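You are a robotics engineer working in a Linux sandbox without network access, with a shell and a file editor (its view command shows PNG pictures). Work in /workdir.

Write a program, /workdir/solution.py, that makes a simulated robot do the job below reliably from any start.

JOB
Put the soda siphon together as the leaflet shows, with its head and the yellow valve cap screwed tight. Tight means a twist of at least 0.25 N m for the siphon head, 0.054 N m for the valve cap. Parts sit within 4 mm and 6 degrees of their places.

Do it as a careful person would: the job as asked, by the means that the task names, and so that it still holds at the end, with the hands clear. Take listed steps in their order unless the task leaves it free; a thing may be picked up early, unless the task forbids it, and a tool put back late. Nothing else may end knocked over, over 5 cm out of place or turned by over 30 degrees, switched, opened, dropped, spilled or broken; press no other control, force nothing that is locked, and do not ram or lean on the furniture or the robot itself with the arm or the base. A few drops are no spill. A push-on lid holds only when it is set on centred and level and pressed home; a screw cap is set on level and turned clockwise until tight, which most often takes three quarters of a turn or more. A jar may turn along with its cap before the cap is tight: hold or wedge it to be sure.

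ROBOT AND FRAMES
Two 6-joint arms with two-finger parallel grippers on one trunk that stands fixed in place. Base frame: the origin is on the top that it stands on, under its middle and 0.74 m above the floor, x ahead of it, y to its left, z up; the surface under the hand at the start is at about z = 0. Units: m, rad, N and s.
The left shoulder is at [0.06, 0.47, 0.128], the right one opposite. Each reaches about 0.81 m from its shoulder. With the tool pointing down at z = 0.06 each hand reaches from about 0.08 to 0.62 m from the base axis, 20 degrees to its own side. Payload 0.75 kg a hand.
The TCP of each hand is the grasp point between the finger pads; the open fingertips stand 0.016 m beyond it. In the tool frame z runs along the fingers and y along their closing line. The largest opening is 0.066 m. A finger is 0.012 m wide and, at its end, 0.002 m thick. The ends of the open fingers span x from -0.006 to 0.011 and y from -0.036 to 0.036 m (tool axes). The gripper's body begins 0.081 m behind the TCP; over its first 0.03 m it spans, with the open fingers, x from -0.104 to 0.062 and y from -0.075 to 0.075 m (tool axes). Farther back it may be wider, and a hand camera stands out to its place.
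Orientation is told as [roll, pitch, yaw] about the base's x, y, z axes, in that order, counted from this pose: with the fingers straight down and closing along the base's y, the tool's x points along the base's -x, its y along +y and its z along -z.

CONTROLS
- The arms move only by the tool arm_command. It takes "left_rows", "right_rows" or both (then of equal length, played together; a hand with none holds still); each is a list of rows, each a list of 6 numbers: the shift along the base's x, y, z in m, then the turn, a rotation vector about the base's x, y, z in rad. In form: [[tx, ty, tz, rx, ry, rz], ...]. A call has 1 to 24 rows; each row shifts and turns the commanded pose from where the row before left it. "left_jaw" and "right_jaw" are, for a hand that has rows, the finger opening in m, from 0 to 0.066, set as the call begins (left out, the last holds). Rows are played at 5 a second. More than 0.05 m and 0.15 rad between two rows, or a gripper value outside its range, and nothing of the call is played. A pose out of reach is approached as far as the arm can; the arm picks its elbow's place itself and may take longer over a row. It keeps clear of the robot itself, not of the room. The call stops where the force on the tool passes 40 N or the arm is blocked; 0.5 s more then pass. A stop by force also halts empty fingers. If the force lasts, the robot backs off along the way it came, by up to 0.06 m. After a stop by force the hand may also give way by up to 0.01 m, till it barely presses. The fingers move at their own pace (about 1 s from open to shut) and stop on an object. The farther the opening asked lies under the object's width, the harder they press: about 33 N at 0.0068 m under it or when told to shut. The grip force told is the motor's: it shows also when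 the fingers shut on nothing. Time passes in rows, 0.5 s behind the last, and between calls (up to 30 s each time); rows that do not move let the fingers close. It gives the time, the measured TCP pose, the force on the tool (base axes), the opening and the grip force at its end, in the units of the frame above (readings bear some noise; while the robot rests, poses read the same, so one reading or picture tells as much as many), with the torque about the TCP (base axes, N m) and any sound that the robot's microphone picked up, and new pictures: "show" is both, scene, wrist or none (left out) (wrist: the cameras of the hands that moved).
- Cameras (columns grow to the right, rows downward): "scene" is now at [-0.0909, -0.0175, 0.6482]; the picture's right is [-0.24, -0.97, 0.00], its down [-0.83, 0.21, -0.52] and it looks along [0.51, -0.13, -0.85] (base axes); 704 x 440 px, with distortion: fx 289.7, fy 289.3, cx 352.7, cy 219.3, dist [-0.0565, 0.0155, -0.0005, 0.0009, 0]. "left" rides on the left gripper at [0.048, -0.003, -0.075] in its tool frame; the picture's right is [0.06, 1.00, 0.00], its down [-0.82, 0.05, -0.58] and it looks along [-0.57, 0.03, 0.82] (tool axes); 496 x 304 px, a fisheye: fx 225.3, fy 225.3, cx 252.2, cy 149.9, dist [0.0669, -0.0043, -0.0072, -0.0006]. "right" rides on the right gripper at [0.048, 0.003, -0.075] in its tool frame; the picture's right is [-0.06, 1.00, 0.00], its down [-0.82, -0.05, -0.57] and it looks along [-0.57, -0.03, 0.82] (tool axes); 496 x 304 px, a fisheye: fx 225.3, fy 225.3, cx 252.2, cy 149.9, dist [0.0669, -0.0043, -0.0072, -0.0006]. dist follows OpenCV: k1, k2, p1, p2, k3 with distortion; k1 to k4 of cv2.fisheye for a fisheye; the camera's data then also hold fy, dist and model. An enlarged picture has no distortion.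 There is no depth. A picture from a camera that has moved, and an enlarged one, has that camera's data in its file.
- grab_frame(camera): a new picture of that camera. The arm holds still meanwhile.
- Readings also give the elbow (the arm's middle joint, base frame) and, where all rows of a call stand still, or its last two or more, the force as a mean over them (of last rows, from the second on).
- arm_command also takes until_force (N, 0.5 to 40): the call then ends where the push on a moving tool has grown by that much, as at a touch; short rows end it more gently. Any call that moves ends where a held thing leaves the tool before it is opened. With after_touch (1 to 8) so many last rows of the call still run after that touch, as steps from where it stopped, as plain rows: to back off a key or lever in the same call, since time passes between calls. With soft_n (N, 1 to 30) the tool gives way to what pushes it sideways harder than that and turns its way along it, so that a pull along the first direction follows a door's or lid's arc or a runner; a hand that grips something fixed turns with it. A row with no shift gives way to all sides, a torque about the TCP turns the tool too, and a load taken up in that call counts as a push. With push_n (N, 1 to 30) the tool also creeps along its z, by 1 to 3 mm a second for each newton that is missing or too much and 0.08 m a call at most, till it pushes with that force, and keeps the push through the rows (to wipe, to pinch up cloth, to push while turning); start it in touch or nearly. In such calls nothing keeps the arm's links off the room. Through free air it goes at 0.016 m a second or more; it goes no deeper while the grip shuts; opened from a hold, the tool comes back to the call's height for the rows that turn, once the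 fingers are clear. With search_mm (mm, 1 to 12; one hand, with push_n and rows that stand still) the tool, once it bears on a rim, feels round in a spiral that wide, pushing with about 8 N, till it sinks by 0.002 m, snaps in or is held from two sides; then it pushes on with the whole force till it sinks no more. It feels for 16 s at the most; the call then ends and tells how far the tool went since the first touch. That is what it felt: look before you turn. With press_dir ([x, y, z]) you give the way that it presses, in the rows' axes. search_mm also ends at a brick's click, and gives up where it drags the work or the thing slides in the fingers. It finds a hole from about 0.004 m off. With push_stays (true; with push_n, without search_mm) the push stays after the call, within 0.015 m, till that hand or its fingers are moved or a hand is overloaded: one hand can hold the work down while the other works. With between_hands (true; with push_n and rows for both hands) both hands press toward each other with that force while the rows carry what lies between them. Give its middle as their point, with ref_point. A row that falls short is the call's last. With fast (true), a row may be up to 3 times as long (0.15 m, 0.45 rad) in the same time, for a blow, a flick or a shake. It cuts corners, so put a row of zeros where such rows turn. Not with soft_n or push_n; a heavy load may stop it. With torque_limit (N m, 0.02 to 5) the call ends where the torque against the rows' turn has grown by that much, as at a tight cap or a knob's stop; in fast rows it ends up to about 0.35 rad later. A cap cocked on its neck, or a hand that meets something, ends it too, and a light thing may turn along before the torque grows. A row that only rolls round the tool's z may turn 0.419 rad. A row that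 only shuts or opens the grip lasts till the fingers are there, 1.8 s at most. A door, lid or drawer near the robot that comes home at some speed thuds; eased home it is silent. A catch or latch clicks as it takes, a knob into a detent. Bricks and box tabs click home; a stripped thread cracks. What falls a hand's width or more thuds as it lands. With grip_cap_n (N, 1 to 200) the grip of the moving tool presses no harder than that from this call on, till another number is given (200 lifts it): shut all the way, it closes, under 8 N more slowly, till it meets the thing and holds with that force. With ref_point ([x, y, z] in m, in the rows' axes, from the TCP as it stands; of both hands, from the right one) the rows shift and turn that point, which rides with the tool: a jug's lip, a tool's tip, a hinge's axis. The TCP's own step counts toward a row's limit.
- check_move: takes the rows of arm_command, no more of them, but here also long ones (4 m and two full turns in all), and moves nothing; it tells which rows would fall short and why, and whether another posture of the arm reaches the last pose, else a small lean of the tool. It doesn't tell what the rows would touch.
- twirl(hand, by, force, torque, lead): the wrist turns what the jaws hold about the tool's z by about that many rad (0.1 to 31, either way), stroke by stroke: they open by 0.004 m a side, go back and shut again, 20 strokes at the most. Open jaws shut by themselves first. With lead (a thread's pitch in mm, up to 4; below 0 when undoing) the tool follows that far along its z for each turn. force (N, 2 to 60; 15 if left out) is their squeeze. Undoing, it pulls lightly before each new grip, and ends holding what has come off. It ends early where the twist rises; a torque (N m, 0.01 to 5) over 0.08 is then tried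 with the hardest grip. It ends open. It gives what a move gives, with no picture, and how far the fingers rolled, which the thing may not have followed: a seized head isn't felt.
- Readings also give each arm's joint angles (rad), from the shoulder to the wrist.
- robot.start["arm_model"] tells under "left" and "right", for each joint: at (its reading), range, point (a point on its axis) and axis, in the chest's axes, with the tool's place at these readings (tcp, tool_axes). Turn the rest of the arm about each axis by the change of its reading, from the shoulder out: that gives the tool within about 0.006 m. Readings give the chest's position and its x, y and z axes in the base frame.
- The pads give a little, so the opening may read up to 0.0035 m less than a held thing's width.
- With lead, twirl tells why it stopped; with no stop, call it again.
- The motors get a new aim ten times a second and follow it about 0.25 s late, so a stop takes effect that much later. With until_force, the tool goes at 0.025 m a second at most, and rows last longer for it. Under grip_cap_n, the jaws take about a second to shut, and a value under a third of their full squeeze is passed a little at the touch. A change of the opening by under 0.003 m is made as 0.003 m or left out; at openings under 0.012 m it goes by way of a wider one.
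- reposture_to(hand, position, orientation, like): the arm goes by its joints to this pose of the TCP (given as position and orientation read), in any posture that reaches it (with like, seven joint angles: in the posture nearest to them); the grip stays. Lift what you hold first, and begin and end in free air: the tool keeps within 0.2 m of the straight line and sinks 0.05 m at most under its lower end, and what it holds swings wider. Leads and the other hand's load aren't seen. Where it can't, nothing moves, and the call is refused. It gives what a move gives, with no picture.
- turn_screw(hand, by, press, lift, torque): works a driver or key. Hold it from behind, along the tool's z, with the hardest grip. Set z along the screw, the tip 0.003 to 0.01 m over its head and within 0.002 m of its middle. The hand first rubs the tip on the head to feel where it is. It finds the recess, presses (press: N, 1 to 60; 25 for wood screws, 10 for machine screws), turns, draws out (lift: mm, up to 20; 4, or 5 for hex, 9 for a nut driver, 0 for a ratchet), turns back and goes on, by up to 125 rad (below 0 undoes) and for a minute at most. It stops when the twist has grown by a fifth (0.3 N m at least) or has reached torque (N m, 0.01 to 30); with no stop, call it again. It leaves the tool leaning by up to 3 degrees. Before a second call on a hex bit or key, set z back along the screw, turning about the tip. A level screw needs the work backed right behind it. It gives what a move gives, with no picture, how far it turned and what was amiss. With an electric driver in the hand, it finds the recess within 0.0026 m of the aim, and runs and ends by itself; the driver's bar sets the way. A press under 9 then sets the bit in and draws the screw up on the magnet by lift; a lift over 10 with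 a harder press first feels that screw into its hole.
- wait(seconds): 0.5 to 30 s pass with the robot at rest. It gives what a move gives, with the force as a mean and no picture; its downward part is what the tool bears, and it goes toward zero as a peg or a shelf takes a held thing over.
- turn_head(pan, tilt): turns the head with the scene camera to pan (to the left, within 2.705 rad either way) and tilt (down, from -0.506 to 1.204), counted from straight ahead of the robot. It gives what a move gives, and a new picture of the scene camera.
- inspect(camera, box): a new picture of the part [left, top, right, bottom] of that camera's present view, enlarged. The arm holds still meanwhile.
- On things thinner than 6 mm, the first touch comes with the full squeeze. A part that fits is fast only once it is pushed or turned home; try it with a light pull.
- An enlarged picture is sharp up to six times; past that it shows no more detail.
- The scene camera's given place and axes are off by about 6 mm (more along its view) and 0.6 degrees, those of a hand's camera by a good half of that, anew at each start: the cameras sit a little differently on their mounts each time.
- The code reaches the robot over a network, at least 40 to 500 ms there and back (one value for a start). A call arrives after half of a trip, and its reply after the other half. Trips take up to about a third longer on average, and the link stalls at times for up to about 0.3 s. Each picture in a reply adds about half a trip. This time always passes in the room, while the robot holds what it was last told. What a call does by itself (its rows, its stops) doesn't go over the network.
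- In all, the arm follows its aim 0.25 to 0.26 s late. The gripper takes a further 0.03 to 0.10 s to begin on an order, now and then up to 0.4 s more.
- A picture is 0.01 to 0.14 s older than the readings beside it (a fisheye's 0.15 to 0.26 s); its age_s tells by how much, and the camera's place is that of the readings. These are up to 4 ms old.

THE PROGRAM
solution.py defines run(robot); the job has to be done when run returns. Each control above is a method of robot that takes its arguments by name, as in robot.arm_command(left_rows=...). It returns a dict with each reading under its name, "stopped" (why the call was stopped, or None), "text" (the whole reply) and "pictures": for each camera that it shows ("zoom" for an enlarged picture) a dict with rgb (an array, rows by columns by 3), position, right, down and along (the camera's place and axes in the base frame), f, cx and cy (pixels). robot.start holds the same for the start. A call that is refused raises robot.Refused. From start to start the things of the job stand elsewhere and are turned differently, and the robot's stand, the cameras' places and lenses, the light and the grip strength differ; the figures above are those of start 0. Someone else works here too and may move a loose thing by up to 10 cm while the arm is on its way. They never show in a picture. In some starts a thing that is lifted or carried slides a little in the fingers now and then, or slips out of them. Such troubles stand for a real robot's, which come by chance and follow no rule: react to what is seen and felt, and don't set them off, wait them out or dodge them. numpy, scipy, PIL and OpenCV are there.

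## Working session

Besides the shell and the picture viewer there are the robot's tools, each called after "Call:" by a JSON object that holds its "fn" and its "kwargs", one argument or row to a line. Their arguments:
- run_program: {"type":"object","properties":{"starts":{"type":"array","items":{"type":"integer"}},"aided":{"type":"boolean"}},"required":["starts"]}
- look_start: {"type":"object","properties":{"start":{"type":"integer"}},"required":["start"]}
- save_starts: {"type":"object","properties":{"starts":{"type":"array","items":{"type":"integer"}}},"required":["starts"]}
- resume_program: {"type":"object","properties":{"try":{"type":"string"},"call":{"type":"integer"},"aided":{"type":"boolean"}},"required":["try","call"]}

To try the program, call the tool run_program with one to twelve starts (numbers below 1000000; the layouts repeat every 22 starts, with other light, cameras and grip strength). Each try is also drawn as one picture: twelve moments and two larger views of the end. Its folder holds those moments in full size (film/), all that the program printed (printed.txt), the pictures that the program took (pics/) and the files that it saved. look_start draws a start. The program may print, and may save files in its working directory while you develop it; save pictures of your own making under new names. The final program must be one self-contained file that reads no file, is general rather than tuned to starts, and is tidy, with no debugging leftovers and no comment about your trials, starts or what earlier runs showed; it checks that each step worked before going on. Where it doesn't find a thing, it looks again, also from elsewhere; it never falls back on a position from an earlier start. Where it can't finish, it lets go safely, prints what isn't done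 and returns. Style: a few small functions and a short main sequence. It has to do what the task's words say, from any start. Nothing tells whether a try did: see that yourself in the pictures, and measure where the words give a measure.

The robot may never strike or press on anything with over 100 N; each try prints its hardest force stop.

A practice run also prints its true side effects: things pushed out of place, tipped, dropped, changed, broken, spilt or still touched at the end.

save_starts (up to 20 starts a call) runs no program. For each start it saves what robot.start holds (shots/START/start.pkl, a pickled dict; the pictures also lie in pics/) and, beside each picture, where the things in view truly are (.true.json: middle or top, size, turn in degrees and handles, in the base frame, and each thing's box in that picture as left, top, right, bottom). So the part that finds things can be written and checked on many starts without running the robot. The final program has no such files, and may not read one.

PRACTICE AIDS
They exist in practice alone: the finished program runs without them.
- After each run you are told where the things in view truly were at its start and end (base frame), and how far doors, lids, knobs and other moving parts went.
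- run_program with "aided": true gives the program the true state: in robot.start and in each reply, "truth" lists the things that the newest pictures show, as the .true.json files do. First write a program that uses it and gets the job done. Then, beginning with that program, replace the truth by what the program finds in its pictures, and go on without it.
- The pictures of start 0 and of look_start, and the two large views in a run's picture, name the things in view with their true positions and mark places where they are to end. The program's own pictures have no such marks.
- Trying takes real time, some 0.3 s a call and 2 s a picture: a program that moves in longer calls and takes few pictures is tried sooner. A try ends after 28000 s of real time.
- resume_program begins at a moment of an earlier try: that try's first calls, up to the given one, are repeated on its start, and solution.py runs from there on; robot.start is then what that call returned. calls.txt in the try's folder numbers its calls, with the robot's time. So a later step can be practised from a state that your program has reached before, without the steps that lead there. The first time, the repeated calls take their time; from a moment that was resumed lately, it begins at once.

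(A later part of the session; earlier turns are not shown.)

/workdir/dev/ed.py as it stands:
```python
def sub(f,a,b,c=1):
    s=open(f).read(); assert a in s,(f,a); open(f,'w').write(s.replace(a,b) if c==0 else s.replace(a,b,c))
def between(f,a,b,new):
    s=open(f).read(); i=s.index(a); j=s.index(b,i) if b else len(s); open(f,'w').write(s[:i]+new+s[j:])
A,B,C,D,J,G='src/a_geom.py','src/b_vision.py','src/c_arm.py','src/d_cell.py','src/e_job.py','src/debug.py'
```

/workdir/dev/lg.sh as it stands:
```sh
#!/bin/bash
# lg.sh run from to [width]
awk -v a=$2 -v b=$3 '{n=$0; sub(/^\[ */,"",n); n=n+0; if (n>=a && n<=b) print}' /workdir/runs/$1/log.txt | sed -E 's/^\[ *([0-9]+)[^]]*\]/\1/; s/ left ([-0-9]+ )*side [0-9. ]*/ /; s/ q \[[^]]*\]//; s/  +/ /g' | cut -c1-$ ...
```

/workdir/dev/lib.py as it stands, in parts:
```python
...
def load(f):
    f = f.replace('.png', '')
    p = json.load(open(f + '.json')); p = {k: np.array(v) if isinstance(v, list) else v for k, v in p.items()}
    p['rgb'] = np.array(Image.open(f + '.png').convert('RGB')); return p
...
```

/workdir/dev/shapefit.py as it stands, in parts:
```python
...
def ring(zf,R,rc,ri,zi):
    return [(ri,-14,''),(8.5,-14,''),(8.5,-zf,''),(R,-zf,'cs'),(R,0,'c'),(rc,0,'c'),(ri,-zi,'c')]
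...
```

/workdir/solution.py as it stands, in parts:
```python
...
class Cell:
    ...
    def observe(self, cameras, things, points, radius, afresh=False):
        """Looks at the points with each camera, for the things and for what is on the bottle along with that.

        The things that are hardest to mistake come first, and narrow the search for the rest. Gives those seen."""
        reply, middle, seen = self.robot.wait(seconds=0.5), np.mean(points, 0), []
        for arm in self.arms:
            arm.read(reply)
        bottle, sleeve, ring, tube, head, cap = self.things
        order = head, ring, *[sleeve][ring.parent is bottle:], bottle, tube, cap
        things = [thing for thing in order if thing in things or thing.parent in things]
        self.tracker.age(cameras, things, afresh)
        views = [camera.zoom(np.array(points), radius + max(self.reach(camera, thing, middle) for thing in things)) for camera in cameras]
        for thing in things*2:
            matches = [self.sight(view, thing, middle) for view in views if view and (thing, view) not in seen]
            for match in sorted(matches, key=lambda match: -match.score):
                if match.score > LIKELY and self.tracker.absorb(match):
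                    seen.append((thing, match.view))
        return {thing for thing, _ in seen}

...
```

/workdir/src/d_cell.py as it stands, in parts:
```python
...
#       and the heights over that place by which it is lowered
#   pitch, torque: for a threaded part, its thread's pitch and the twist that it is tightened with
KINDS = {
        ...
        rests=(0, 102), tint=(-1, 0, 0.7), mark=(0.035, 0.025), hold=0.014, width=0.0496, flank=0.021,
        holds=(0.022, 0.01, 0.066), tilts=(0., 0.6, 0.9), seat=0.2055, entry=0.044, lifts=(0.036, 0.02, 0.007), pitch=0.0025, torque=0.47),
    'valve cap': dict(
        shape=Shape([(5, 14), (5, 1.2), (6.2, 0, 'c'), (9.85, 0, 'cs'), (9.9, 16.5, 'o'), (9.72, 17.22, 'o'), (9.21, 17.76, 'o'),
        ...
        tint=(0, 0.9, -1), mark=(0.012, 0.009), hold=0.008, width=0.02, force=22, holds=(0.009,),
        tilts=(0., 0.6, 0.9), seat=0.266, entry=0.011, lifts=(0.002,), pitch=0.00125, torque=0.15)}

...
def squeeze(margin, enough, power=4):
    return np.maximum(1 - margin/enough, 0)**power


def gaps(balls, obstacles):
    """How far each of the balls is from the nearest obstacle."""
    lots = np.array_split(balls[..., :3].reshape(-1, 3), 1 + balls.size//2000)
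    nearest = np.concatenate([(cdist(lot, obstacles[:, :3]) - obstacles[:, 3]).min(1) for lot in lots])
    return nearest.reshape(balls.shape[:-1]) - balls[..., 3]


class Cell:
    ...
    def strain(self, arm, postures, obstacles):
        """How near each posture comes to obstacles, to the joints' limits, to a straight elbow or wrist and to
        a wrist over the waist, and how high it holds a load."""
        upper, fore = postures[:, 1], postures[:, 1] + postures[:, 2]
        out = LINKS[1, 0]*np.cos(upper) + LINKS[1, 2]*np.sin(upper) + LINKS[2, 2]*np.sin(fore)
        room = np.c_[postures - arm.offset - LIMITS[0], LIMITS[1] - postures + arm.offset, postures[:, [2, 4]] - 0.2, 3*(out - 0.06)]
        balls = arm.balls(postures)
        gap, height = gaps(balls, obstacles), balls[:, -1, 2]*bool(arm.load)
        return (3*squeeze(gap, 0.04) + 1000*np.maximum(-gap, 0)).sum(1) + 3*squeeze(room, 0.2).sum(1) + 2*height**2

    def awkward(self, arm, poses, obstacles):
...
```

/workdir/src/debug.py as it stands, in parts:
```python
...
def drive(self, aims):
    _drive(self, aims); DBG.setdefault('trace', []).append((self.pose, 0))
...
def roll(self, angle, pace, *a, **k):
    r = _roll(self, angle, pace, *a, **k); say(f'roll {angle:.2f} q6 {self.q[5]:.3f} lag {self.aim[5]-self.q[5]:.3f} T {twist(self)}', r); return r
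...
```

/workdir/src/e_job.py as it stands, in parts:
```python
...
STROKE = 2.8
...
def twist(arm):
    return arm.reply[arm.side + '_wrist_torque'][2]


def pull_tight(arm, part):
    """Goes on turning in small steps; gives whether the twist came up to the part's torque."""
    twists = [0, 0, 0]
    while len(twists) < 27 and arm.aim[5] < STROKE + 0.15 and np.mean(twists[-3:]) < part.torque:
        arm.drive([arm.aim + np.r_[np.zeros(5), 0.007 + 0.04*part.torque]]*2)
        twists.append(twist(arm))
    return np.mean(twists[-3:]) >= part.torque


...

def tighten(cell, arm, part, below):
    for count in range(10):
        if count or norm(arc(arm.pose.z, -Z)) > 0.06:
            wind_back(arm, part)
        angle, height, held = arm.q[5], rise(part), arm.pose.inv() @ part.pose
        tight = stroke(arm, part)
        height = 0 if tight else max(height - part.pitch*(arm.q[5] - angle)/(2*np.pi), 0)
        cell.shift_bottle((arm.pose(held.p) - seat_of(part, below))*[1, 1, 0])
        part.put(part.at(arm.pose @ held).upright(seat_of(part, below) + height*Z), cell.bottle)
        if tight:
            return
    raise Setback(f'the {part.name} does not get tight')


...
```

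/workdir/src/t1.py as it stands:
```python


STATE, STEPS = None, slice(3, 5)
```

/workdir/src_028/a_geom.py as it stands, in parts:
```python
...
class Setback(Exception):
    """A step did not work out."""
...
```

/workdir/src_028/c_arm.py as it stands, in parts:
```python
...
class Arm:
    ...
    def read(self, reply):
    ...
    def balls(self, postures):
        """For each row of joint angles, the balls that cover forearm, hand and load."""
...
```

```bash
cd /workdir && python3 - <<'E'
import pickle, numpy as np
L=pickle.load(open('runs/029_start407/log.pkl','rb'))
for i in range(413,462):
    n,k,r=L[i]
    print(i+1,n,r['right_grip_width'],r['right_gripper_force'],r['right_wrist_torque'],r['right_force'],r['right_joint angles'][-1],r['right_position'],r['left_wrist_torque'][2], r['left_position'])
E
```

```text
414 arm_command 0.0488 29.1 [0.11, -0.02, -0.02] [0.2, 1.3, -0.2] -1.082 [0.1942, -0.0638, 0.2294] 0.02 [0.1944, -0.0612, 0.1866]
415 arm_command 0.048 26.3 [-0.01, 0.07, -0.21] [-0.9, -1.7, -0.3] -0.058 [0.1939, -0.0642, 0.2294] 0.1 [0.1948, -0.061, 0.1868]
416 arm_command 0.048 26.3 [0.18, 0.05, -0.02] [-0.6, -3.8, 0.3] -0.059 [0.1939, -0.0642, 0.2294] 0.14 [0.1948, -0.061, 0.1868]
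417 arm_command 0.048 26.8 [-0.19, 0.04, 0.25] [0.5, 3.0, 4.8] -0.051 [0.1939, -0.0641, 0.2294] -0.06 [0.1947, -0.061, 0.1867]
418 arm_command 0.048 25.9 [-0.14, 0.04, 0.26] [1.2, 2.2, 3.4] -0.023 [0.1938, -0.0641, 0.2293] -0.1 [0.1947, -0.061, 0.1867]
419 arm_command 0.048 26.7 [-0.14, -0.01, 0.27] [0.0, 1.8, 2.9] 0.0 [0.1937, -0.064, 0.2293] -0.15 [0.1946, -0.061, 0.1867]
420 arm_command 0.0478 26.4 [-0.19, 0.02, 0.3] [2.7, 5.6, 8.1] 0.023 [0.1939, -0.0641, 0.2293] -0.16 [0.1945, -0.061, 0.1867]
421 arm_command 0.0478 26.2 [-0.19, 0.03, 0.31] [1.4, 5.3, 7.4] 0.054 [0.1938, -0.0641, 0.2292] -0.25 [0.1944, -0.061, 0.1867]
422 arm_command 0.0478 26.2 [0.12, -0.27, 0.33] [-1.6, -2.7, 1.0] 0.072 [0.1934, -0.0643, 0.2292] -0.33 [0.194, -0.0612, 0.1867]
423 arm_command 0.0478 26.0 [-0.15, -0.07, 0.36] [-0.9, 0.6, 1.7] 0.098 [0.1932, -0.0643, 0.2291] -0.18 [0.194, -0.0612, 0.1866]
424 arm_command 0.0478 26.7 [-0.06, -0.04, 0.38] [0.8, 1.9, 1.3] 0.122 [0.1931, -0.0643, 0.229] -0.24 [0.1939, -0.0612, 0.1866]
425 arm_command 0.0478 26.7 [-0.11, -0.04, 0.38] [1.0, 2.6, 1.3] 0.147 [0.193, -0.0643, 0.229] -0.27 [0.1937, -0.0612, 0.1867]
426 arm_command 0.0478 26.4 [-0.1, -0.04, 0.36] [0.5, 3.8, 1.9] 0.175 [0.1929, -0.0643, 0.229] -0.25 [0.1937, -0.0612, 0.1867]
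427 arm_command 0.0478 26.4 [0.01, 0.02, 0.38] [-2.4, -2.1, -0.6] 0.199 [0.1928, -0.0642, 0.229] -0.19 [0.1936, -0.0612, 0.1867]
428 arm_command 0.0478 26.2 [-0.06, -0.03, 0.35] [-0.2, 1.8, 1.8] 0.223 [0.1928, -0.0642, 0.2289] -0.23 [0.1935, -0.0612, 0.1867]
429 arm_command 0.0478 26.3 [-0.17, -0.03, 0.42] [1.8, 3.1, 1.9] 0.25 [0.1927, -0.0642, 0.2289] -0.23 [0.1934, -0.0612, 0.1866]
430 arm_command 0.0478 25.9 [-0.15, 0.06, 0.37] [0.3, 3.0, 1.8] 0.278 [0.1928, -0.0639, 0.2289] -0.29 [0.1933, -0.0612, 0.1866]
431 arm_command 0.0478 26.2 [0.07, -0.03, 0.08] [0.2, 1.4, 0.5] 0.323 [0.1928, -0.0635, 0.2287] -0.18 [0.1931, -0.0613, 0.1867]
432 arm_command 0.0478 25.7 [0.06, 0.08, 0.09] [-1.1, 0.4, 0.6] 0.351 [0.1926, -0.0633, 0.2287] -0.16 [0.1926, -0.0616, 0.1867]
433 arm_command 0.0478 25.9 [-0.05, 0.11, 0.16] [0.4, 4.8, 1.8] 0.372 [0.1925, -0.0632, 0.2287] -0.24 [0.1923, -0.062, 0.1866]
434 arm_command 0.0478 26.0 [0.01, 0.05, 0.17] [-0.6, 2.7, 0.1] 0.394 [0.1923, -0.063, 0.2287] -0.23 [0.1919, -0.0622, 0.1866]
435 arm_command 0.0478 26.7 [-0.02, 0.04, 0.25] [1.1, 1.9, 1.1] 0.421 [0.1919, -0.063, 0.2288] -0.29 [0.1917, -0.0622, 0.1865]
436 arm_command 0.0478 25.9 [-0.03, 0.0, 0.31] [-0.9, 1.0, 0.5] 0.44 [0.192, -0.0629, 0.2288] -0.28 [0.1916, -0.0622, 0.1865]
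437 arm_command 0.0478 26.2 [-0.01, -0.03, 0.31] [-0.7, 0.5, 0.7] 0.466 [0.192, -0.0628, 0.2288] -0.32 [0.1916, -0.0623, 0.1866]
438 arm_command 0.0478 26.3 [-0.02, -0.07, 0.35] [0.0, 2.2, -0.3] 0.49 [0.192, -0.0628, 0.2288] -0.35 [0.1915, -0.0624, 0.1866]
439 arm_command 0.0478 26.2 [0.05, -0.03, 0.37] [-0.8, 1.1, 0.0] 0.513 [0.1921, -0.0627, 0.2288] -0.27 [0.1915, -0.0624, 0.1866]
440 arm_command 0.0482 27.4 [0.07, -0.05, -0.17] [-1.6, -1.6, 1.4] 0.668 [0.1911, -0.0627, 0.2291] 0.13 [0.1921, -0.062, 0.187]
441 arm_command 0.0481 27.3 [-0.23, 0.1, 0.1] [1.9, 3.6, 6.5] 0.667 [0.1911, -0.0627, 0.2291] 0.08 [0.1921, -0.062, 0.187]
442 arm_command 0.0481 26.7 [-0.18, 0.07, 0.37] [1.3, 3.0, 5.9] 0.668 [0.1911, -0.0627, 0.2291] -0.2 [0.192, -0.0621, 0.187]
443 arm_command 0.0482 27.2 [-0.07, 0.04, 0.49] [0.5, -1.2, 2.8] 0.686 [0.1906, -0.0626, 0.2291] -0.32 [0.1918, -0.0619, 0.187]
444 arm_command 0.0482 27.2 [0.02, 0.0, 0.5] [-0.5, -0.9, 1.6] 0.71 [0.1904, -0.0627, 0.2291] -0.3 [0.1919, -0.0618, 0.187]
445 arm_command 0.0476 25.5 [0.01, 0.08, 0.08] [-1.8, -1.0, 2.2] 0.764 [0.1895, -0.0628, 0.2289] -0.04 [0.1924, -0.0616, 0.1871]
446 arm_command 0.0475 24.9 [-0.02, 0.03, 0.23] [-1.3, -0.2, 2.1] 0.778 [0.1892, -0.0628, 0.2289] -0.15 [0.1925, -0.0616, 0.1871]
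447 arm_command 0.0471 22.9 [-0.05, 0.0, 0.1] [-1.6, -0.7, 1.4] 0.819 [0.1888, -0.0627, 0.2291] -0.16 [0.1928, -0.0611, 0.1872]
448 arm_command 0.0465 28.4 [-0.14, 0.21, 0.15] [-1.1, 4.0, 9.3] 0.841 [0.1883, -0.0626, 0.2291] -0.08 [0.1929, -0.061, 0.1872]
449 arm_command 0.0464 28.2 [0.16, 0.07, 0.18] [-2.2, -1.2, 1.8] 0.857 [0.188, -0.0627, 0.229] -0.21 [0.193, -0.061, 0.1872]
450 arm_command 0.0461 27.6 [-0.08, -0.04, 0.26] [-3.3, -2.2, 0.2] 0.881 [0.1876, -0.0627, 0.229] -0.18 [0.1931, -0.061, 0.1873]
451 arm_command 0.046 27.2 [-0.13, 0.09, 0.27] [-2.8, -2.2, 0.9] 0.904 [0.1875, -0.0626, 0.2291] -0.32 [0.1935, -0.061, 0.1873]
452 arm_command 0.0459 26.1 [-0.22, 0.09, 0.34] [-1.2, 2.5, 4.6] 0.925 [0.187, -0.0626, 0.229] -0.34 [0.1937, -0.061, 0.1873]
453 arm_command 0.0458 26.0 [-0.13, 0.07, 0.42] [-2.7, -2.6, 1.1] 0.951 [0.1867, -0.0625, 0.2291] -0.41 [0.194, -0.0609, 0.1874]
454 arm_command 0.0458 26.4 [-0.07, 0.02, 0.49] [-3.2, -2.5, 0.7] 0.972 [0.1865, -0.0625, 0.2291] -0.46 [0.1942, -0.0612, 0.1876]
455 arm_command 0.045 24.1 [0.01, 0.08, 0.35] [-3.9, -2.6, 1.6] 1.007 [0.1859, -0.0626, 0.2294] -0.27 [0.1947, -0.0611, 0.1877]
456 arm_command 0.0449 23.8 [-0.18, 0.02, 0.36] [-4.2, 1.3, 3.5] 1.031 [0.1855, -0.0625, 0.2294] -0.37 [0.1947, -0.061, 0.1878]
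457 arm_command 0.0446 28.3 [-0.22, 0.02, 0.41] [-3.3, 1.5, 3.0] 1.052 [0.1849, -0.0621, 0.2295] -0.48 [0.1948, -0.0609, 0.1878]
458 arm_command 0.0331 27.7 [-0.01, 0.02, 0.1] [-8.7, -3.1, 3.2] 1.1 [0.1811, -0.0623, 0.2309] -0.15 [0.1996, -0.0604, 0.1887]
459 arm_command 0.0324 25.0 [0.11, 0.16, 0.4] [-7.1, -4.0, -0.3] 1.108 [0.1809, -0.0623, 0.2311] -0.19 [0.2001, -0.0604, 0.1889]
460 arm_command 0.0321 24.4 [0.08, 0.11, 0.55] [-7.2, -4.8, -0.3] 1.122 [0.1808, -0.062, 0.2311] -0.4 [0.2003, -0.0603, 0.1893]
461 arm_command 0.0321 24.2 [-0.15, 0.13, 0.7] [-6.5, -0.6, 7.5] 1.134 [0.1806, -0.0615, 0.231] -0.43 [0.2002, -0.0601, 0.1893]
462 arm_command 0.0513 0.3 [-0.11, 0.06, 0.07] [-3.6, 0.0, 0.1] 1.182 [0.1866, -0.0627, 0.2311] -0.14 [0.1941, -0.0613, 0.1878]
```

```bash
cd /workdir; python3 - <<'E'
import pickle, glob, numpy as np
for f in sorted(glob.glob('runs/02[6-9]_*/log.pkl')):
    L=pickle.load(open(f,'rb'))
    w=[r['right_grip_width'] for n,k,r in L if 'torque_limit' in k]
    g=[r['right_gripper_force'] for n,k,r in L if 'torque_limit' in k and r['right_grip_width']<0.03]
    h=[x for x in w if x>0.03]; c=[x for x in w if x<0.03]
    print(f[5:18], h and (min(h),max(h)), c and (min(c),max(c)), g and (min(g),max(g)))
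E
```

```text
026_start221/ (0.0479, 0.0493) (0.0, 0.019) (18.1, 26.5)
026_start224/ (0.0479, 0.0493) (0.0181, 0.0191) (18.3, 20.2)
026_start227/ (0.0479, 0.0493) (0.0187, 0.0194) (18.8, 19.6)
026_start233/ (0.0479, 0.0493) (0.018, 0.0187) (18.3, 19.8)
026_start234/ [] [] []
026_start241/ (0.0479, 0.0495) (0.0188, 0.0188) (17.6, 18.6)
027_start300/ (0.0478, 0.0491) (0.0189, 0.0192) (18.0, 19.9)
027_start308/ (0.048, 0.0493) (0.0186, 0.0192) (19.0, 20.7)
027_start309/ (0.0479, 0.0493) (0.0179, 0.019) (16.6, 22.3)
027_start313/ (0.0479, 0.0494) (0.0188, 0.019) (18.7, 19.5)
027_start317/ (0.044, 0.0495) (0.0187, 0.0189) (19.7, 21.0)
027_start328/ (0.0478, 0.0492) (0.0178, 0.0188) (18.4, 19.9)
028_start400/ (0.0478, 0.0494) (0.0178, 0.0192) (18.2, 19.8)
028_start401/ [] [] []
028_start402/ (0.048, 0.0495) [] []
028_start403/ [] [] []
029_start404/ [] [] []
029_start405/ (0.0472, 0.0496) (0.0182, 0.0186) (20.2, 22.2)
029_start406/ [] [] []
029_start407/ (0.048, 0.0494) (0.0189, 0.0191) (19.2, 20.3)
```

```bash
cd /workdir && python3 - <<'E'
import pickle, numpy as np
L=pickle.load(open('runs/027_start317/log.pkl','rb'))
for i,(n,k,r) in enumerate(L):
    if i<540 and ('torque_limit' in k or (i>440 and k.get('right_jaw')==0)):
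        print(i+1,'roll' if 'torque_limit' in k else 'shut',r['right_grip_width'],r['right_gripper_force'],r['right_wrist_torque'],r['right_force'],r['right_joint angles'][-1],r['right_position'], r['left_position'])
E
dev/lg.sh 027_start317 430 490 260
```

```text
487 roll 0.0479 24.5 [0.27, 0.12, 0.08] [0.5, -3.3, -8.1] -0.89 [0.161, -0.1091, 0.2438] [0.2054, -0.0958, 0.2052]
488 roll 0.0479 24.9 [0.25, 0.11, 0.08] [-2.7, -5.4, -9.8] 1.002 [0.1599, -0.1088, 0.2442] [0.2056, -0.096, 0.2057]
489 roll 0.0479 24.9 [-0.11, 0.13, 0.11] [0.5, 3.7, -3.0] 2.789 [0.1607, -0.1079, 0.2439] [0.2058, -0.0962, 0.206]
498 shut 0.0495 25.9 [0.01, 0.08, 0.0] [0.7, 1.1, -0.4] -2.801 [0.16, -0.1109, 0.2427] [0.2065, -0.0958, 0.2052]
499 roll 0.0495 25.5 [0.47, 0.0, 0.07] [-1.1, 2.1, -3.1] -0.908 [0.158, -0.1077, 0.2433] [0.2044, -0.0971, 0.2061]
500 roll 0.0495 25.9 [0.58, 0.11, 0.05] [1.3, 2.2, 0.2] 0.988 [0.1605, -0.1098, 0.2436] [0.203, -0.0969, 0.2067]
501 roll 0.0493 25.5 [-0.11, 0.21, 0.12] [2.0, 3.7, 0.6] 2.789 [0.1605, -0.1108, 0.2428] [0.2053, -0.0962, 0.2063]
515 shut 0.049 25.3 [0.07, -0.11, -0.01] [0.6, 3.0, -0.1] -1.368 [0.1609, -0.1091, 0.2416] [0.2053, -0.096, 0.2057]
516 roll 0.0486 24.3 [0.38, -0.06, 0.05] [-2.0, -2.5, -3.5] 0.525 [0.1591, -0.1101, 0.2412] [0.2051, -0.0962, 0.2059]
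517 roll 0.0486 24.4 [0.16, 0.15, 0.07] [0.3, 0.9, 0.2] 2.426 [0.1588, -0.1086, 0.2415] [0.204, -0.0968, 0.2062]
518 roll 0.0485 24.3 [0.33, -0.16, 0.07] [-1.7, 0.6, -3.4] 2.787 [0.159, -0.1086, 0.2415] [0.2037, -0.0969, 0.2063]
527 shut 0.0495 26.5 [0.31, 0.01, -0.02] [-0.2, -1.9, -1.5] -2.805 [0.1609, -0.109, 0.2394] [0.2052, -0.0956, 0.2059]
528 roll 0.0495 26.1 [-0.03, 0.08, 0.09] [0.4, 3.9, -0.4] -0.913 [0.1606, -0.1084, 0.2386] [0.205, -0.0957, 0.2061]
529 roll 0.0479 21.2 [-0.16, 0.0, 0.24] [-1.5, 4.0, 0.5] 0.979 [0.1582, -0.1075, 0.2388] [0.2066, -0.0957, 0.2062]
530 roll 0.044 23.2 [0.19, 0.05, -0.01] [-0.2, -1.4, -0.4] 1.389 [0.1525, -0.1038, 0.2394] [0.2086, -0.0962, 0.2063]
434 right glide by [ 0.5 0.2 -14.6] err [ 0. -0. 0.7] [-0.8 0.4 -0.1] F [0.4, 0.6, -1.7] w 0.0485
438 see l.hea 62/293 d0.9/6, r.hea 66/386 d0.0/3, s.hea 70/199 d0.7/5, l.rin 96/77 d0.3/3, s.rin 73/30 d0.1/3, l.bot 81/78 d1.0/3, s.bot 80/104 d0.4/3 | [ 0.2 0.9 277.6] tilt [-0.8 0.3] off[-2.4 0.8 -0.8 7.5 -0.7 0.3]
443 right glide by [ 0.2 0. -16.6] err [-0.1 0.3 1. ] [-1. 0.3 0. ] F [0.2, 0.0, -4.3] w 0.0485
447 see l.hea 59/294 d0.9/6, r.hea 65/343 d0.1/3, s.hea 76/187 d0.5/5, l.bot 85/64 d1.1/3, s.bot 69/46 d0.1/3 | [ 0.7 1.1 262.4] tilt [-0.9 0.1] off[-2.4 0.8 -0.9 7.5 -0.7 0.3]
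454 right glide by [ -0.5 -0.3 -14.4] err [ 0.6 -0.1 2.8] [-0.6 -0.1 0. ] F [0.3, 0.1, -1.3] w 0.0479
458 see l.hea 67/269 d1.3/6, r.hea 72/319 d0.9/3, s.hea 74/183 d1.3/5, l.bot 47/24 d0.8/3, r.bot 50/24 d2.0/3, s.bot 77/40 d0.5/3 | [ 0.1 -0.3 250.1] tilt [-0.3 -0.3] off[-2.4 0.9 -0.9 7.5 -0.8 0.2]
458 grip bottle l2@-1.6 up [0. 0. 1.]
459 left jaws 0.066 {} -> 0.0656 0.1
460 left move by [-52. -24. -88.] to [193. -39. 199.] err [-0.8 0.5 -0.9] [-0.3 0.2 -0.3] w 0.0656
462 see l.hea 68/140 d1.2/15, l.bot 75/141 d1.0/7 | [ 0.4 0.8 250.4] tilt [-0.2 0.1] off[-2.4 0.8 -0.7 7.5 -0.8 0.4]
469 left glide by [-13.2 -38.7 -7. ] err [ 0.4 -0.4 -0.6] [ 0. 0.1 -0.2] F [2.0, -1.1, -0.5] w 0.0656
471 see l.hea 81/98 d5.7/9, l.bot 83/148 d1.2/4 | [ -1.1 -1.1 250.4] tilt [-0.6 0.2] off[-2.3 0.7 -0.6 7.4 -0.7 0.4]
480 left glide by [ -9.9 -24.3 -5. ] err [ 0.2 -0.4 -1.2] [ 0. 0.1 -0.1] F [0.2, -1.7, -2.1] w 0.0656
482 see l.hea 84/100 d1.1/8, l.bot 81/142 d0.2/3 | [ -0.7 -0.7 250.5] tilt [-0.7 0.4] off[-2.3 0.8 -0.7 7.4 -0.7 0.4]
485 left glide by [-0. 0.9 1.1] err [-0.2 -0.3 -0.2] [-0.2 -0.1 -0.3] F [1.2, -2.3, -1.0] w 0.0656
486 left jaws 0.0 {'grip_cap_n': 200} -> 0.0376 26.2
486 ==== checkpoint held call 486
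487 roll 1.90 q6 -0.890 lag 0.007 T 0.08 True
488 roll 1.90 q6 1.003 lag 0.015 T 0.08 True
489 roll 1.78 q6 2.789 lag 0.011 T 0.11 True
489 q6 2.789 T 0.11 LT -0.11 Fz -3.0 z 212.7 w 0.0479 None
490 right jaws 0.066 {} -> 0.066 0.1
```

```bash
cd /workdir && cp -r src src_029 && python3 - <<'E'
exec(open('dev/ed.py').read())
between(J,"def pull_tight(","def tighten(",'''def is_sliding(arm, part):
    return arm.width < part.width - 0.0035


def pull_tight(arm, part):
    """Goes on turning in small steps, till the twist is ample or the fingers slide; gives whether it got tight."""
    twists, peak = [0, 0, 0], 0
    while len(twists) < 27 and arm.aim[5] < STROKE + 0.15 and peak < part.ample and not is_sliding(arm, part):
        arm.drive([arm.aim + np.r_[np.zeros(5), 0.007 + 0.04*part.ample]]*2)
        twists.append(twist(arm))
        peak = max(peak, np.mean(twists[-3:]))
    return peak >= part.tight


def stroke(arm, part):
    """Turns a threaded part as far as the wrist goes; gives whether it got tight."""
    while (angle := min(STROKE - arm.aim[5], 1.9)) > 0.01:
        free = arm.roll(angle, 0.08, part.pitch*angle/(2*np.pi), torque_limit=0.03 + 0.3*part.ample)
        if (not free or twist(arm) > 0.1 + 0.2*part.ample) and pull_tight(arm, part):
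            return True
        if is_sliding(arm, part):
            raise Setback(f'the fingers slid off the {part.name}')
    return False


''')
sub(D,"#   pitch, torque: for a threaded part, its thread's pitch and the twist that it is tightened with",
"#   pitch, tight, ample: for a threaded part, its thread's pitch, the twist as read (the wrist's friction included)\n#       at which it is tight, and the one that it is turned to as long as the fingers hold")
sub(D,"""        holds=(0.022, 0.01, 0.066), tilts=(0., 0.6, 0.9), seat=0.2055, entry=0.044, lifts=(0.036, 0.02, 0.007), pitch=0.0025, torque=0.47),""",
"""        holds=(0.022, 0.01, 0.066), tilts=(0., 0.6, 0.9), seat=0.2055, entry=0.044, lifts=(0.036, 0.02, 0.007),
        pitch=0.0025, tight=0.38, ample=0.47),""")
sub(D,"pitch=0.00125, torque=0.15)}","pitch=0.00125, tight=0.15, ample=0.15)}")
sub(D,"""        a wrist over the waist, and how high it holds a load.\"\"\"""","""        a wrist over the waist, and how high and how near to the table's rear edge it holds a load.\"\"\"""")
sub(D,"""        gap, height = gaps(balls, obstacles), balls[:, -1, 2]*bool(arm.load)
        return (3*squeeze(gap, 0.04) + 1000*np.maximum(-gap, 0)).sum(1) + 3*squeeze(room, 0.2).sum(1) + 2*height**2
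""","""        gap, (x, _, z, _) = gaps(balls, obstacles), balls[:, -1].T
        risk = bool(arm.load)*z*(2*z + 8*np.maximum(0.13 - x, 0))
        return (3*squeeze(gap, 0.04) + 1000*np.maximum(-gap, 0)).sum(1) + 3*squeeze(room, 0.2).sum(1) + risk
""")
E
grep -n "torque" src/*.py dev/dry*.py | grep -v wrist_torque | cut -c1-160; sed -n 1,200p dev/dryall.py | head -120
```

```text
src/e_job.py:339:        free = arm.roll(angle, 0.08, part.pitch*angle/(2*np.pi), torque_limit=0.03 + 0.3*part.ample)
import sys; sys.path.insert(0,'/workdir/dev')
import dry, numpy as np, time
from multiprocessing import Pool
np.set_printoptions(precision=2,suppress=True,linewidth=200)
dry.LIM=.008
def job(k):
    out=[]
    def tweak(G,T,S):
        G['say']=out.append
    s=dry.dry(k,tweak=tweak)
    return s+'\n   '+', '.join(out)
with Pool(2) as p:
    for s in p.imap(job,[int(a) for a in sys.argv[1:]] or range(22)): print(s,flush=True)
```

```bash
cd /workdir && python3 - <<'E'
exec(open('dev/ed.py').read())
sub(D,"""        order = head, ring, *[sleeve][ring.parent is bottle:], bottle, tube, cap
        things = [thing for thing in order if thing in things or thing.parent in things]
""","""        order = (head, ring, bottle, tube, cap) if ring.parent is bottle else (head, ring, sleeve, bottle, tube, cap)
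        things = [thing for thing in order if thing in things or thing.parent in things]
""")
E
echo "

STATE, STEPS = None, slice(0, 5)" > src/t1.py
./build.sh src/e_job.py; python3 -m pyflakes solution.py 2>&1 | head; awk 'length>130' solution.py | wc -l; awk '{print length}' solution.py | sort -n | tail -3
export OMP_NUM_THREADS=1 OPENBLAS_NUM_THREADS=1; time python3 dev/dryall.py 1 20 0 8 2>&1 | cut -c1-250
```

```text
1510 solution.py
python3.13: No module named pyflakes
10
135
136
138
1: t390 cpu 72 route 50 bottle moved [ 0. -0.] [] sleeve:48/161/311 ring:50/142/277 tube:37/321/473 head:40/165/290 cap:59/175/317
      cap r travel<set_on<start_thread leaflet 6
   sleeve l0@0.6, ring l3@0.6, tube l0@1.1, head r2@0.0, cap r4@0.0
20: t426 cpu 78 route 54 bottle moved [-15.  20.] [] sleeve:62/155/304 ring:52/170/307 tube:45/303/473 head:42/156/285 cap:72/168/317
   sleeve l1@0.8, ring l3@0.7, tube l0@1.3, head r3@0.0, head r2@0.0, cap r4@0.0
0: t387 cpu 71 route 49 bottle moved [-0.  0.] [] sleeve:49/159/311 ring:51/138/285 tube:41/308/471 head:39/158/289 cap:72/165/317
   sleeve l0@0.6, ring l3@0.6, tube l0@1.1, head r2@0.0, cap r4@0.0
8: t366 cpu 69 route 50 bottle moved [-0. -0.] [] sleeve:49/158/304 ring:46/144/282 tube:39/304/472 head:42/149/286 cap:75/154/317
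   sleeve l0@0.6, ring l3@0.6, tube l0@1.1, head r2@0.0, cap r4@0.0
real	2m36.584s
user	4m49.530s
sys	0m1.257s
```

```bash
cd /workdir && cp solution.py src_029/solution_030_clean.py
```

```text
(no output)
```

Call:
{"fn": "run_program", "kwargs": {
  "starts": [500,501,502,503,505,508,509,518,519,521,510,512]
}}

```text
start 500: the program ran to its end; ended at 1290 s after 735 calls; force stops 0; side effects: none; picture: runs/030_start500/film.png
truly, at the start (base frame, m): siphon bottle middle [0.132, -0.056, 0.111], turned -75.0 degrees; neck sleeve middle [0.045, 0.24, 0.034], turned -74.0 degrees; sealing ring middle [0.064, 0.172, 0.035], turned -74.0 degrees; riser tube middle [0.083, 0.105, 0.108], turned -74.0 degrees; siphon head middle [0.101, -0.232, 0.036], turned -90.0 degrees; valve cap middle [0.167, -0.288, 0.009], turned -71.0 degrees; leaflet middle [0.369, -0.426, 0.133], turned -95.0 degrees
truly, at the end (base frame, m): siphon bottle middle [0.132, -0.056, 0.111], turned -78.0 degrees; siphon head middle [0.133, -0.055, 0.241], turned 143.0 degrees; valve cap middle [0.132, -0.056, 0.275], turned 19.0 degrees; leaflet middle [0.369, -0.426, 0.133], turned -95.0 degrees; drying block middle [0.064, 0.172, 0.017], turned -74.0 degrees

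start 501: the program ran to its end; ended at 1564 s after 951 calls; force stops 0; side effects: none; picture: runs/030_start501/film.png
truly, at the start (base frame, m): siphon bottle middle [0.175, -0.082, 0.111], turned -68.0 degrees; neck sleeve middle [0.18, 0.2, 0.034], turned -123.0 degrees; sealing ring middle [0.142, 0.141, 0.035], turned -123.0 degrees; riser tube middle [0.105, 0.082, 0.108], turned -123.0 degrees; siphon head middle [0.122, -0.254, 0.036], turned -51.0 degrees; valve cap middle [0.002, -0.32, 0.009], turned -56.0 degrees; leaflet middle [0.317, -0.394, 0.133], turned -87.0 degrees
truly, at the end (base frame, m): siphon bottle middle [0.172, -0.074, 0.111], turned -85.0 degrees; neck sleeve middle [0.172, -0.074, 0.199], turned -26.0 degrees; sealing ring middle [0.172, -0.073, 0.228], turned -29.0 degrees; riser tube middle [0.172, -0.074, 0.147], turned -57.0 degrees; siphon head middle [0.173, -0.073, 0.241], turned 125.0 degrees; valve cap middle [0.172, -0.074, 0.275], turned 42.0 degrees; leaflet middle [0.317, -0.394, 0.133], turned -87.0 degrees; drying block middle [0.142, 0.141, 0.017], turned -123.0 degrees
Setback: the siphon head is not seen in its place.
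Setback: the siphon head is not seen in its place.

start 502: the program ran to its end; ended at 1528 s after 856 calls; force stops 0; side effects: none; picture: runs/030_start502/film.png
truly, at the start (base frame, m): siphon bottle middle [0.172, -0.06, 0.111], turned -90.0 degrees; neck sleeve middle [0.241, 0.256, 0.034], turned -84.0 degrees; sealing ring middle [0.249, 0.186, 0.035], turned -84.0 degrees; riser tube middle [0.256, 0.116, 0.108], turned -84.0 degrees; siphon head middle [0.078, -0.185, 0.036], turned -80.0 degrees; valve cap middle [0.155, -0.383, 0.009], turned -83.0 degrees; drying block middle [0.249, 0.186, 0.017], turned -84.0 degrees; leaflet middle [0.359, -0.438, 0.133], turned -104.0 degrees
truly, at the end (base frame, m): siphon bottle middle [0.166, -0.059, 0.111], turned -97.0 degrees; neck sleeve middle [0.166, -0.058, 0.2], turned -30.0 degrees; sealing ring middle [0.166, -0.058, 0.228], turned -154.0 degrees; riser tube middle [0.167, -0.058, 0.147], turned -35.0 degrees; siphon head middle [0.165, -0.06, 0.241], turned -27.0 degrees; valve cap middle [0.166, -0.059, 0.275], turned 1.0 degrees; leaflet middle [0.359, -0.438, 0.133], turned -104.0 degrees; drying block middle [0.249, 0.186, 0.017], turned -84.0 degrees
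Setback: the valve cap has to be taken anew.

start 503: the program ran to its end; ended at 1335 s after 812 calls; force stops 0; side effects: none; picture: runs/030_start503/film.png
truly, at the start (base frame, m): siphon bottle middle [0.164, -0.066, 0.111], turned -103.0 degrees; neck sleeve middle [0.205, 0.242, 0.034], turned -75.0 degrees; sealing ring middle [0.224, 0.174, 0.035], turned -75.0 degrees; riser tube middle [0.242, 0.107, 0.108], turned -75.0 degrees; siphon head middle [0.194, -0.217, 0.036], turned -32.0 degrees; valve cap middle [0.105, -0.276, 0.009], turned -91.0 degrees; leaflet middle [0.4, -0.414, 0.133], turned -102.0 degrees; drying block middle [0.224, 0.174, 0.017], turned -75.0 degrees
truly, at the end (base frame, m): siphon bottle middle [0.165, -0.06, 0.111], turned -117.0 degrees; neck sleeve middle [0.164, -0.061, 0.2], turned -28.0 degrees; sealing ring middle [0.165, -0.06, 0.228], turned -156.0 degrees; riser tube middle [0.165, -0.06, 0.147], turned 3.0 degrees; siphon head middle [0.164, -0.062, 0.241], turned -18.0 degrees; valve cap middle [0.165, -0.06, 0.275], turned 13.0 degrees; leaflet middle [0.4, -0.414, 0.133], turned -102.0 degrees; drying block middle [0.223, 0.174, 0.017], turned -75.0 degrees
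Setback: the riser tube does not go down into its place.

start 505: the program ran to its end; ended at 1223 s after 768 calls; force stops 0; side effects: none; picture: runs/030_start505/film.png
truly, at the start (base frame, m): siphon bottle middle [0.134, 0.002, 0.111], turned -110.0 degrees; neck sleeve middle [0.076, 0.261, 0.034], turned -61.0 degrees; sealing ring middle [0.109, 0.199, 0.035], turned -61.0 degrees; riser tube middle [0.143, 0.138, 0.108], turned -61.0 degrees; siphon head middle [0.088, -0.197, 0.036], turned -41.0 degrees; valve cap middle [0.011, -0.287, 0.009], turned -129.0 degrees; drying block middle [0.109, 0.199, 0.017], turned -61.0 degrees; leaflet middle [0.401, -0.361, 0.133], turned -87.0 degrees
truly, at the end (base frame, m): siphon bottle middle [0.127, -0.059, 0.111], turned -107.0 degrees; sealing ring middle [0.127, -0.059, 0.228], turned -63.0 degrees; riser tube middle [0.127, -0.059, 0.147], turned -58.0 degrees; siphon head middle [0.126, -0.058, 0.241], turned -137.0 degrees; valve cap middle [0.127, -0.059, 0.275], turned -17.0 degrees; leaflet middle [0.401, -0.361, 0.133], turned -87.0 degrees; drying block middle [0.11, 0.199, 0.017], turned -61.0 degrees

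start 508: the program ran to its end; ended at 1169 s after 732 calls; force stops 0; side effects: none; picture: runs/030_start508/film.png
truly, at the start (base frame, m): siphon bottle middle [0.155, -0.049, 0.111], turned -59.0 degrees; neck sleeve middle [0.254, 0.256, 0.034], turned -123.0 degrees; sealing ring middle [0.216, 0.197, 0.035], turned -123.0 degrees; riser tube middle [0.178, 0.138, 0.108], turned -123.0 degrees; siphon head middle [0.152, -0.272, 0.036], turned -101.0 degrees; valve cap middle [0.121, -0.339, 0.009], turned -64.0 degrees; leaflet middle [0.404, -0.397, 0.133], turned -111.0 degrees; drying block middle [0.216, 0.197, 0.017], turned -123.0 degrees
truly, at the end (base frame, m): siphon bottle middle [0.156, -0.048, 0.111], turned -71.0 degrees; neck sleeve middle [0.156, -0.047, 0.2], turned -33.0 degrees; sealing ring middle [0.156, -0.048, 0.228], turned -24.0 degrees; riser tube middle [0.156, -0.048, 0.147], turned -34.0 degrees; siphon head middle [0.155, -0.049, 0.241], turned -36.0 degrees; valve cap middle [0.156, -0.048, 0.275], turned 118.0 degrees; leaflet middle [0.404, -0.397, 0.133], turned -111.0 degrees; drying block middle [0.216, 0.197, 0.017], turned -123.0 degrees
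Setback: the valve cap is not where it was seen.

start 509: the program ran to its end; ended at 1803 s after 886 calls; force stops 0; side effects: none; picture: runs/030_start509/film.png
truly, at the start (base frame, m): siphon bottle middle [0.163, -0.055, 0.111], turned -79.0 degrees; neck sleeve middle [0.212, 0.254, 0.034], turned -98.0 degrees; sealing ring middle [0.202, 0.185, 0.035], turned -98.0 degrees; riser tube middle [0.192, 0.116, 0.108], turned -98.0 degrees; siphon head middle [0.164, -0.209, 0.036], turned -104.0 degrees; valve cap middle [0.19, -0.327, 0.009], turned -119.0 degrees; leaflet middle [0.378, -0.386, 0.133], turned -99.0 degrees; drying block middle [0.202, 0.185, 0.017], turned -98.0 degrees
truly, at the end (base frame, m): siphon bottle middle [0.164, -0.05, 0.111], turned -100.0 degrees; neck sleeve middle [0.164, -0.05, 0.2], turned -26.0 degrees; sealing ring middle [0.164, -0.05, 0.228], turned -40.0 degrees; riser tube middle [0.165, -0.05, 0.147], turned -41.0 degrees; siphon head middle [0.163, -0.051, 0.241], turned -54.0 degrees; valve cap middle [0.164, -0.05, 0.275], turned -20.0 degrees; leaflet middle [0.378, -0.386, 0.133], turned -99.0 degrees; drying block middle [0.201, 0.185, 0.017], turned -98.0 degrees
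Setback: the siphon head is not where it was seen.
Setback: the siphon head has to be taken anew.

start 518: the program ran to its end; ended at 1340 s after 787 calls; force stops 0; side effects: none; picture: runs/030_start518/film.png
truly, at the start (base frame, m): siphon bottle middle [0.15, -0.047, 0.111], turned -71.0 degrees; neck sleeve middle [0.087, 0.264, 0.034], turned -60.0 degrees; sealing ring middle [0.122, 0.204, 0.035], turned -60.0 degrees; riser tube middle [0.157, 0.143, 0.108], turned -60.0 degrees; siphon head middle [0.08, -0.24, 0.036], turned -61.0 degrees; valve cap middle [-0.03, -0.291, 0.009], turned -69.0 degrees; leaflet middle [0.381, -0.34, 0.133], turned -96.0 degrees; drying block middle [0.122, 0.204, 0.017], turned -60.0 degrees
truly, at the end (base frame, m): siphon bottle middle [0.15, -0.046, 0.111], turned -76.0 degrees; neck sleeve middle [0.149, -0.045, 0.2], turned -149.0 degrees; sealing ring middle [0.149, -0.045, 0.228], turned -155.0 degrees; riser tube middle [0.148, -0.045, 0.147], turned -137.0 degrees; siphon head middle [0.151, -0.046, 0.241], turned 84.0 degrees; valve cap middle [0.15, -0.046, 0.275], turned 34.0 degrees; leaflet middle [0.381, -0.34, 0.133], turned -96.0 degrees; drying block middle [0.122, 0.204, 0.017], turned -60.0 degrees
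Setback: the valve cap is not where it was seen.

start 519: the program ran to its end; ended at 1673 s after 843 calls; force stops 0; side effects: none; picture: runs/030_start519/film.png
truly, at the start (base frame, m): siphon bottle middle [0.204, -0.001, 0.111], turned -122.0 degrees; neck sleeve middle [0.159, 0.25, 0.034], turned -127.0 degrees; sealing ring middle [0.116, 0.195, 0.035], turned -127.0 degrees; riser tube middle [0.074, 0.139, 0.108], turned -127.0 degrees; siphon head middle [0.185, -0.209, 0.036], turned -50.0 degrees; valve cap middle [0.119, -0.331, 0.009], turned -61.0 degrees; drying block middle [0.116, 0.195, 0.017], turned -127.0 degrees; leaflet middle [0.394, -0.349, 0.133], turned -80.0 degrees
truly, at the end (base frame, m): siphon bottle middle [0.166, -0.06, 0.111], turned -124.0 degrees; neck sleeve middle [0.166, -0.061, 0.2], turned 0.0 degrees; sealing ring middle [0.166, -0.062, 0.228], turned -10.0 degrees; riser tube middle [0.167, -0.061, 0.147], turned -72.0 degrees; siphon head middle [0.165, -0.061, 0.241], turned -52.0 degrees; valve cap middle [0.166, -0.06, 0.275], turned 92.0 degrees; leaflet middle [0.394, -0.349, 0.133], turned -80.0 degrees; drying block middle [0.117, 0.195, 0.017], turned -128.0 degrees

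start 521: the program ran to its end; ended at 1215 s after 735 calls; force stops 0; side effects: none; picture: runs/030_start521/film.png
truly, at the start (base frame, m): siphon bottle middle [0.151, -0.053, 0.111], turned -114.0 degrees; neck sleeve middle [0.088, 0.228, 0.034], turned -95.0 degrees; sealing ring middle [0.082, 0.158, 0.035], turned -95.0 degrees; riser tube middle [0.077, 0.088, 0.108], turned -95.0 degrees; siphon head middle [0.101, -0.192, 0.036], turned -53.0 degrees; valve cap middle [0.074, -0.293, 0.009], turned -82.0 degrees; leaflet middle [0.362, -0.427, 0.133], turned -72.0 degrees; drying block middle [0.082, 0.158, 0.017], turned -95.0 degrees
truly, at the end (base frame, m): siphon bottle middle [0.151, -0.05, 0.111], turned -124.0 degrees; neck sleeve middle [0.151, -0.05, 0.2], turned -35.0 degrees; sealing ring middle [0.151, -0.05, 0.228], turned -36.0 degrees; riser tube middle [0.151, -0.051, 0.147], turned -19.0 degrees; siphon head middle [0.153, -0.049, 0.241], turned 138.0 degrees; valve cap middle [0.151, -0.05, 0.275], turned 38.0 degrees; leaflet middle [0.362, -0.427, 0.133], turned -72.0 degrees; drying block middle [0.082, 0.158, 0.017], turned -95.0 degrees
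Setback: the siphon head is not where it was seen.

start 510: the program ran to its end; ended at 1551 s after 946 calls; force stops 0; side effects: none; picture: runs/030_start510/film.png
truly, at the start (base frame, m): siphon bottle middle [0.141, -0.037, 0.111], turned -110.0 degrees; neck sleeve middle [0.162, 0.261, 0.034], turned -73.0 degrees; sealing ring middle [0.182, 0.194, 0.035], turned -73.0 degrees; riser tube middle [0.203, 0.127, 0.108], turned -73.0 degrees; siphon head middle [0.123, -0.144, 0.036], turned -84.0 degrees; valve cap middle [0.017, -0.304, 0.009], turned -53.0 degrees; leaflet middle [0.414, -0.347, 0.133], turned -71.0 degrees; drying block middle [0.182, 0.194, 0.017], turned -73.0 degrees
truly, at the end (base frame, m): siphon bottle middle [0.149, -0.056, 0.111], turned -127.0 degrees; neck sleeve middle [0.149, -0.056, 0.2], turned -68.0 degrees; sealing ring middle [0.149, -0.056, 0.228], turned -56.0 degrees; riser tube middle [0.149, -0.056, 0.147], turned -14.0 degrees; siphon head middle [0.148, -0.057, 0.241], turned -29.0 degrees; valve cap middle [0.149, -0.056, 0.275], turned 68.0 degrees; leaflet middle [0.414, -0.347, 0.133], turned -71.0 degrees; drying block middle [0.181, 0.195, 0.017], turned -73.0 degrees
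Setback: the siphon head is not where it was seen.

start 512: the program ran to its end; ended at 1129 s after 686 calls; force stops 0; side effects: none; picture: runs/030_start512/film.png
truly, at the start (base frame, m): siphon bottle middle [0.178, -0.054, 0.111], turned -76.0 degrees; neck sleeve middle [0.145, 0.258, 0.034], turned -60.0 degrees; sealing ring middle [0.181, 0.198, 0.035], turned -60.0 degrees; riser tube middle [0.216, 0.138, 0.108], turned -60.0 degrees; siphon head middle [0.147, -0.192, 0.036], turned -67.0 degrees; valve cap middle [0.051, -0.318, 0.009], turned -54.0 degrees; leaflet middle [0.405, -0.352, 0.133], turned -87.0 degrees; drying block middle [0.181, 0.198, 0.017], turned -60.0 degrees
truly, at the end (base frame, m): siphon bottle middle [0.175, -0.054, 0.111], turned -85.0 degrees; neck sleeve middle [0.174, -0.055, 0.2], turned -145.0 degrees; sealing ring middle [0.174, -0.054, 0.228], turned -27.0 degrees; riser tube middle [0.174, -0.055, 0.147], turned 10.0 degrees; siphon head middle [0.174, -0.055, 0.241], turned -52.0 degrees; valve cap middle [0.175, -0.054, 0.275], turned 95.0 degrees; leaflet middle [0.405, -0.352, 0.133], turned -87.0 degrees; drying block middle [0.18, 0.198, 0.017], turned -60.0 degrees
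```

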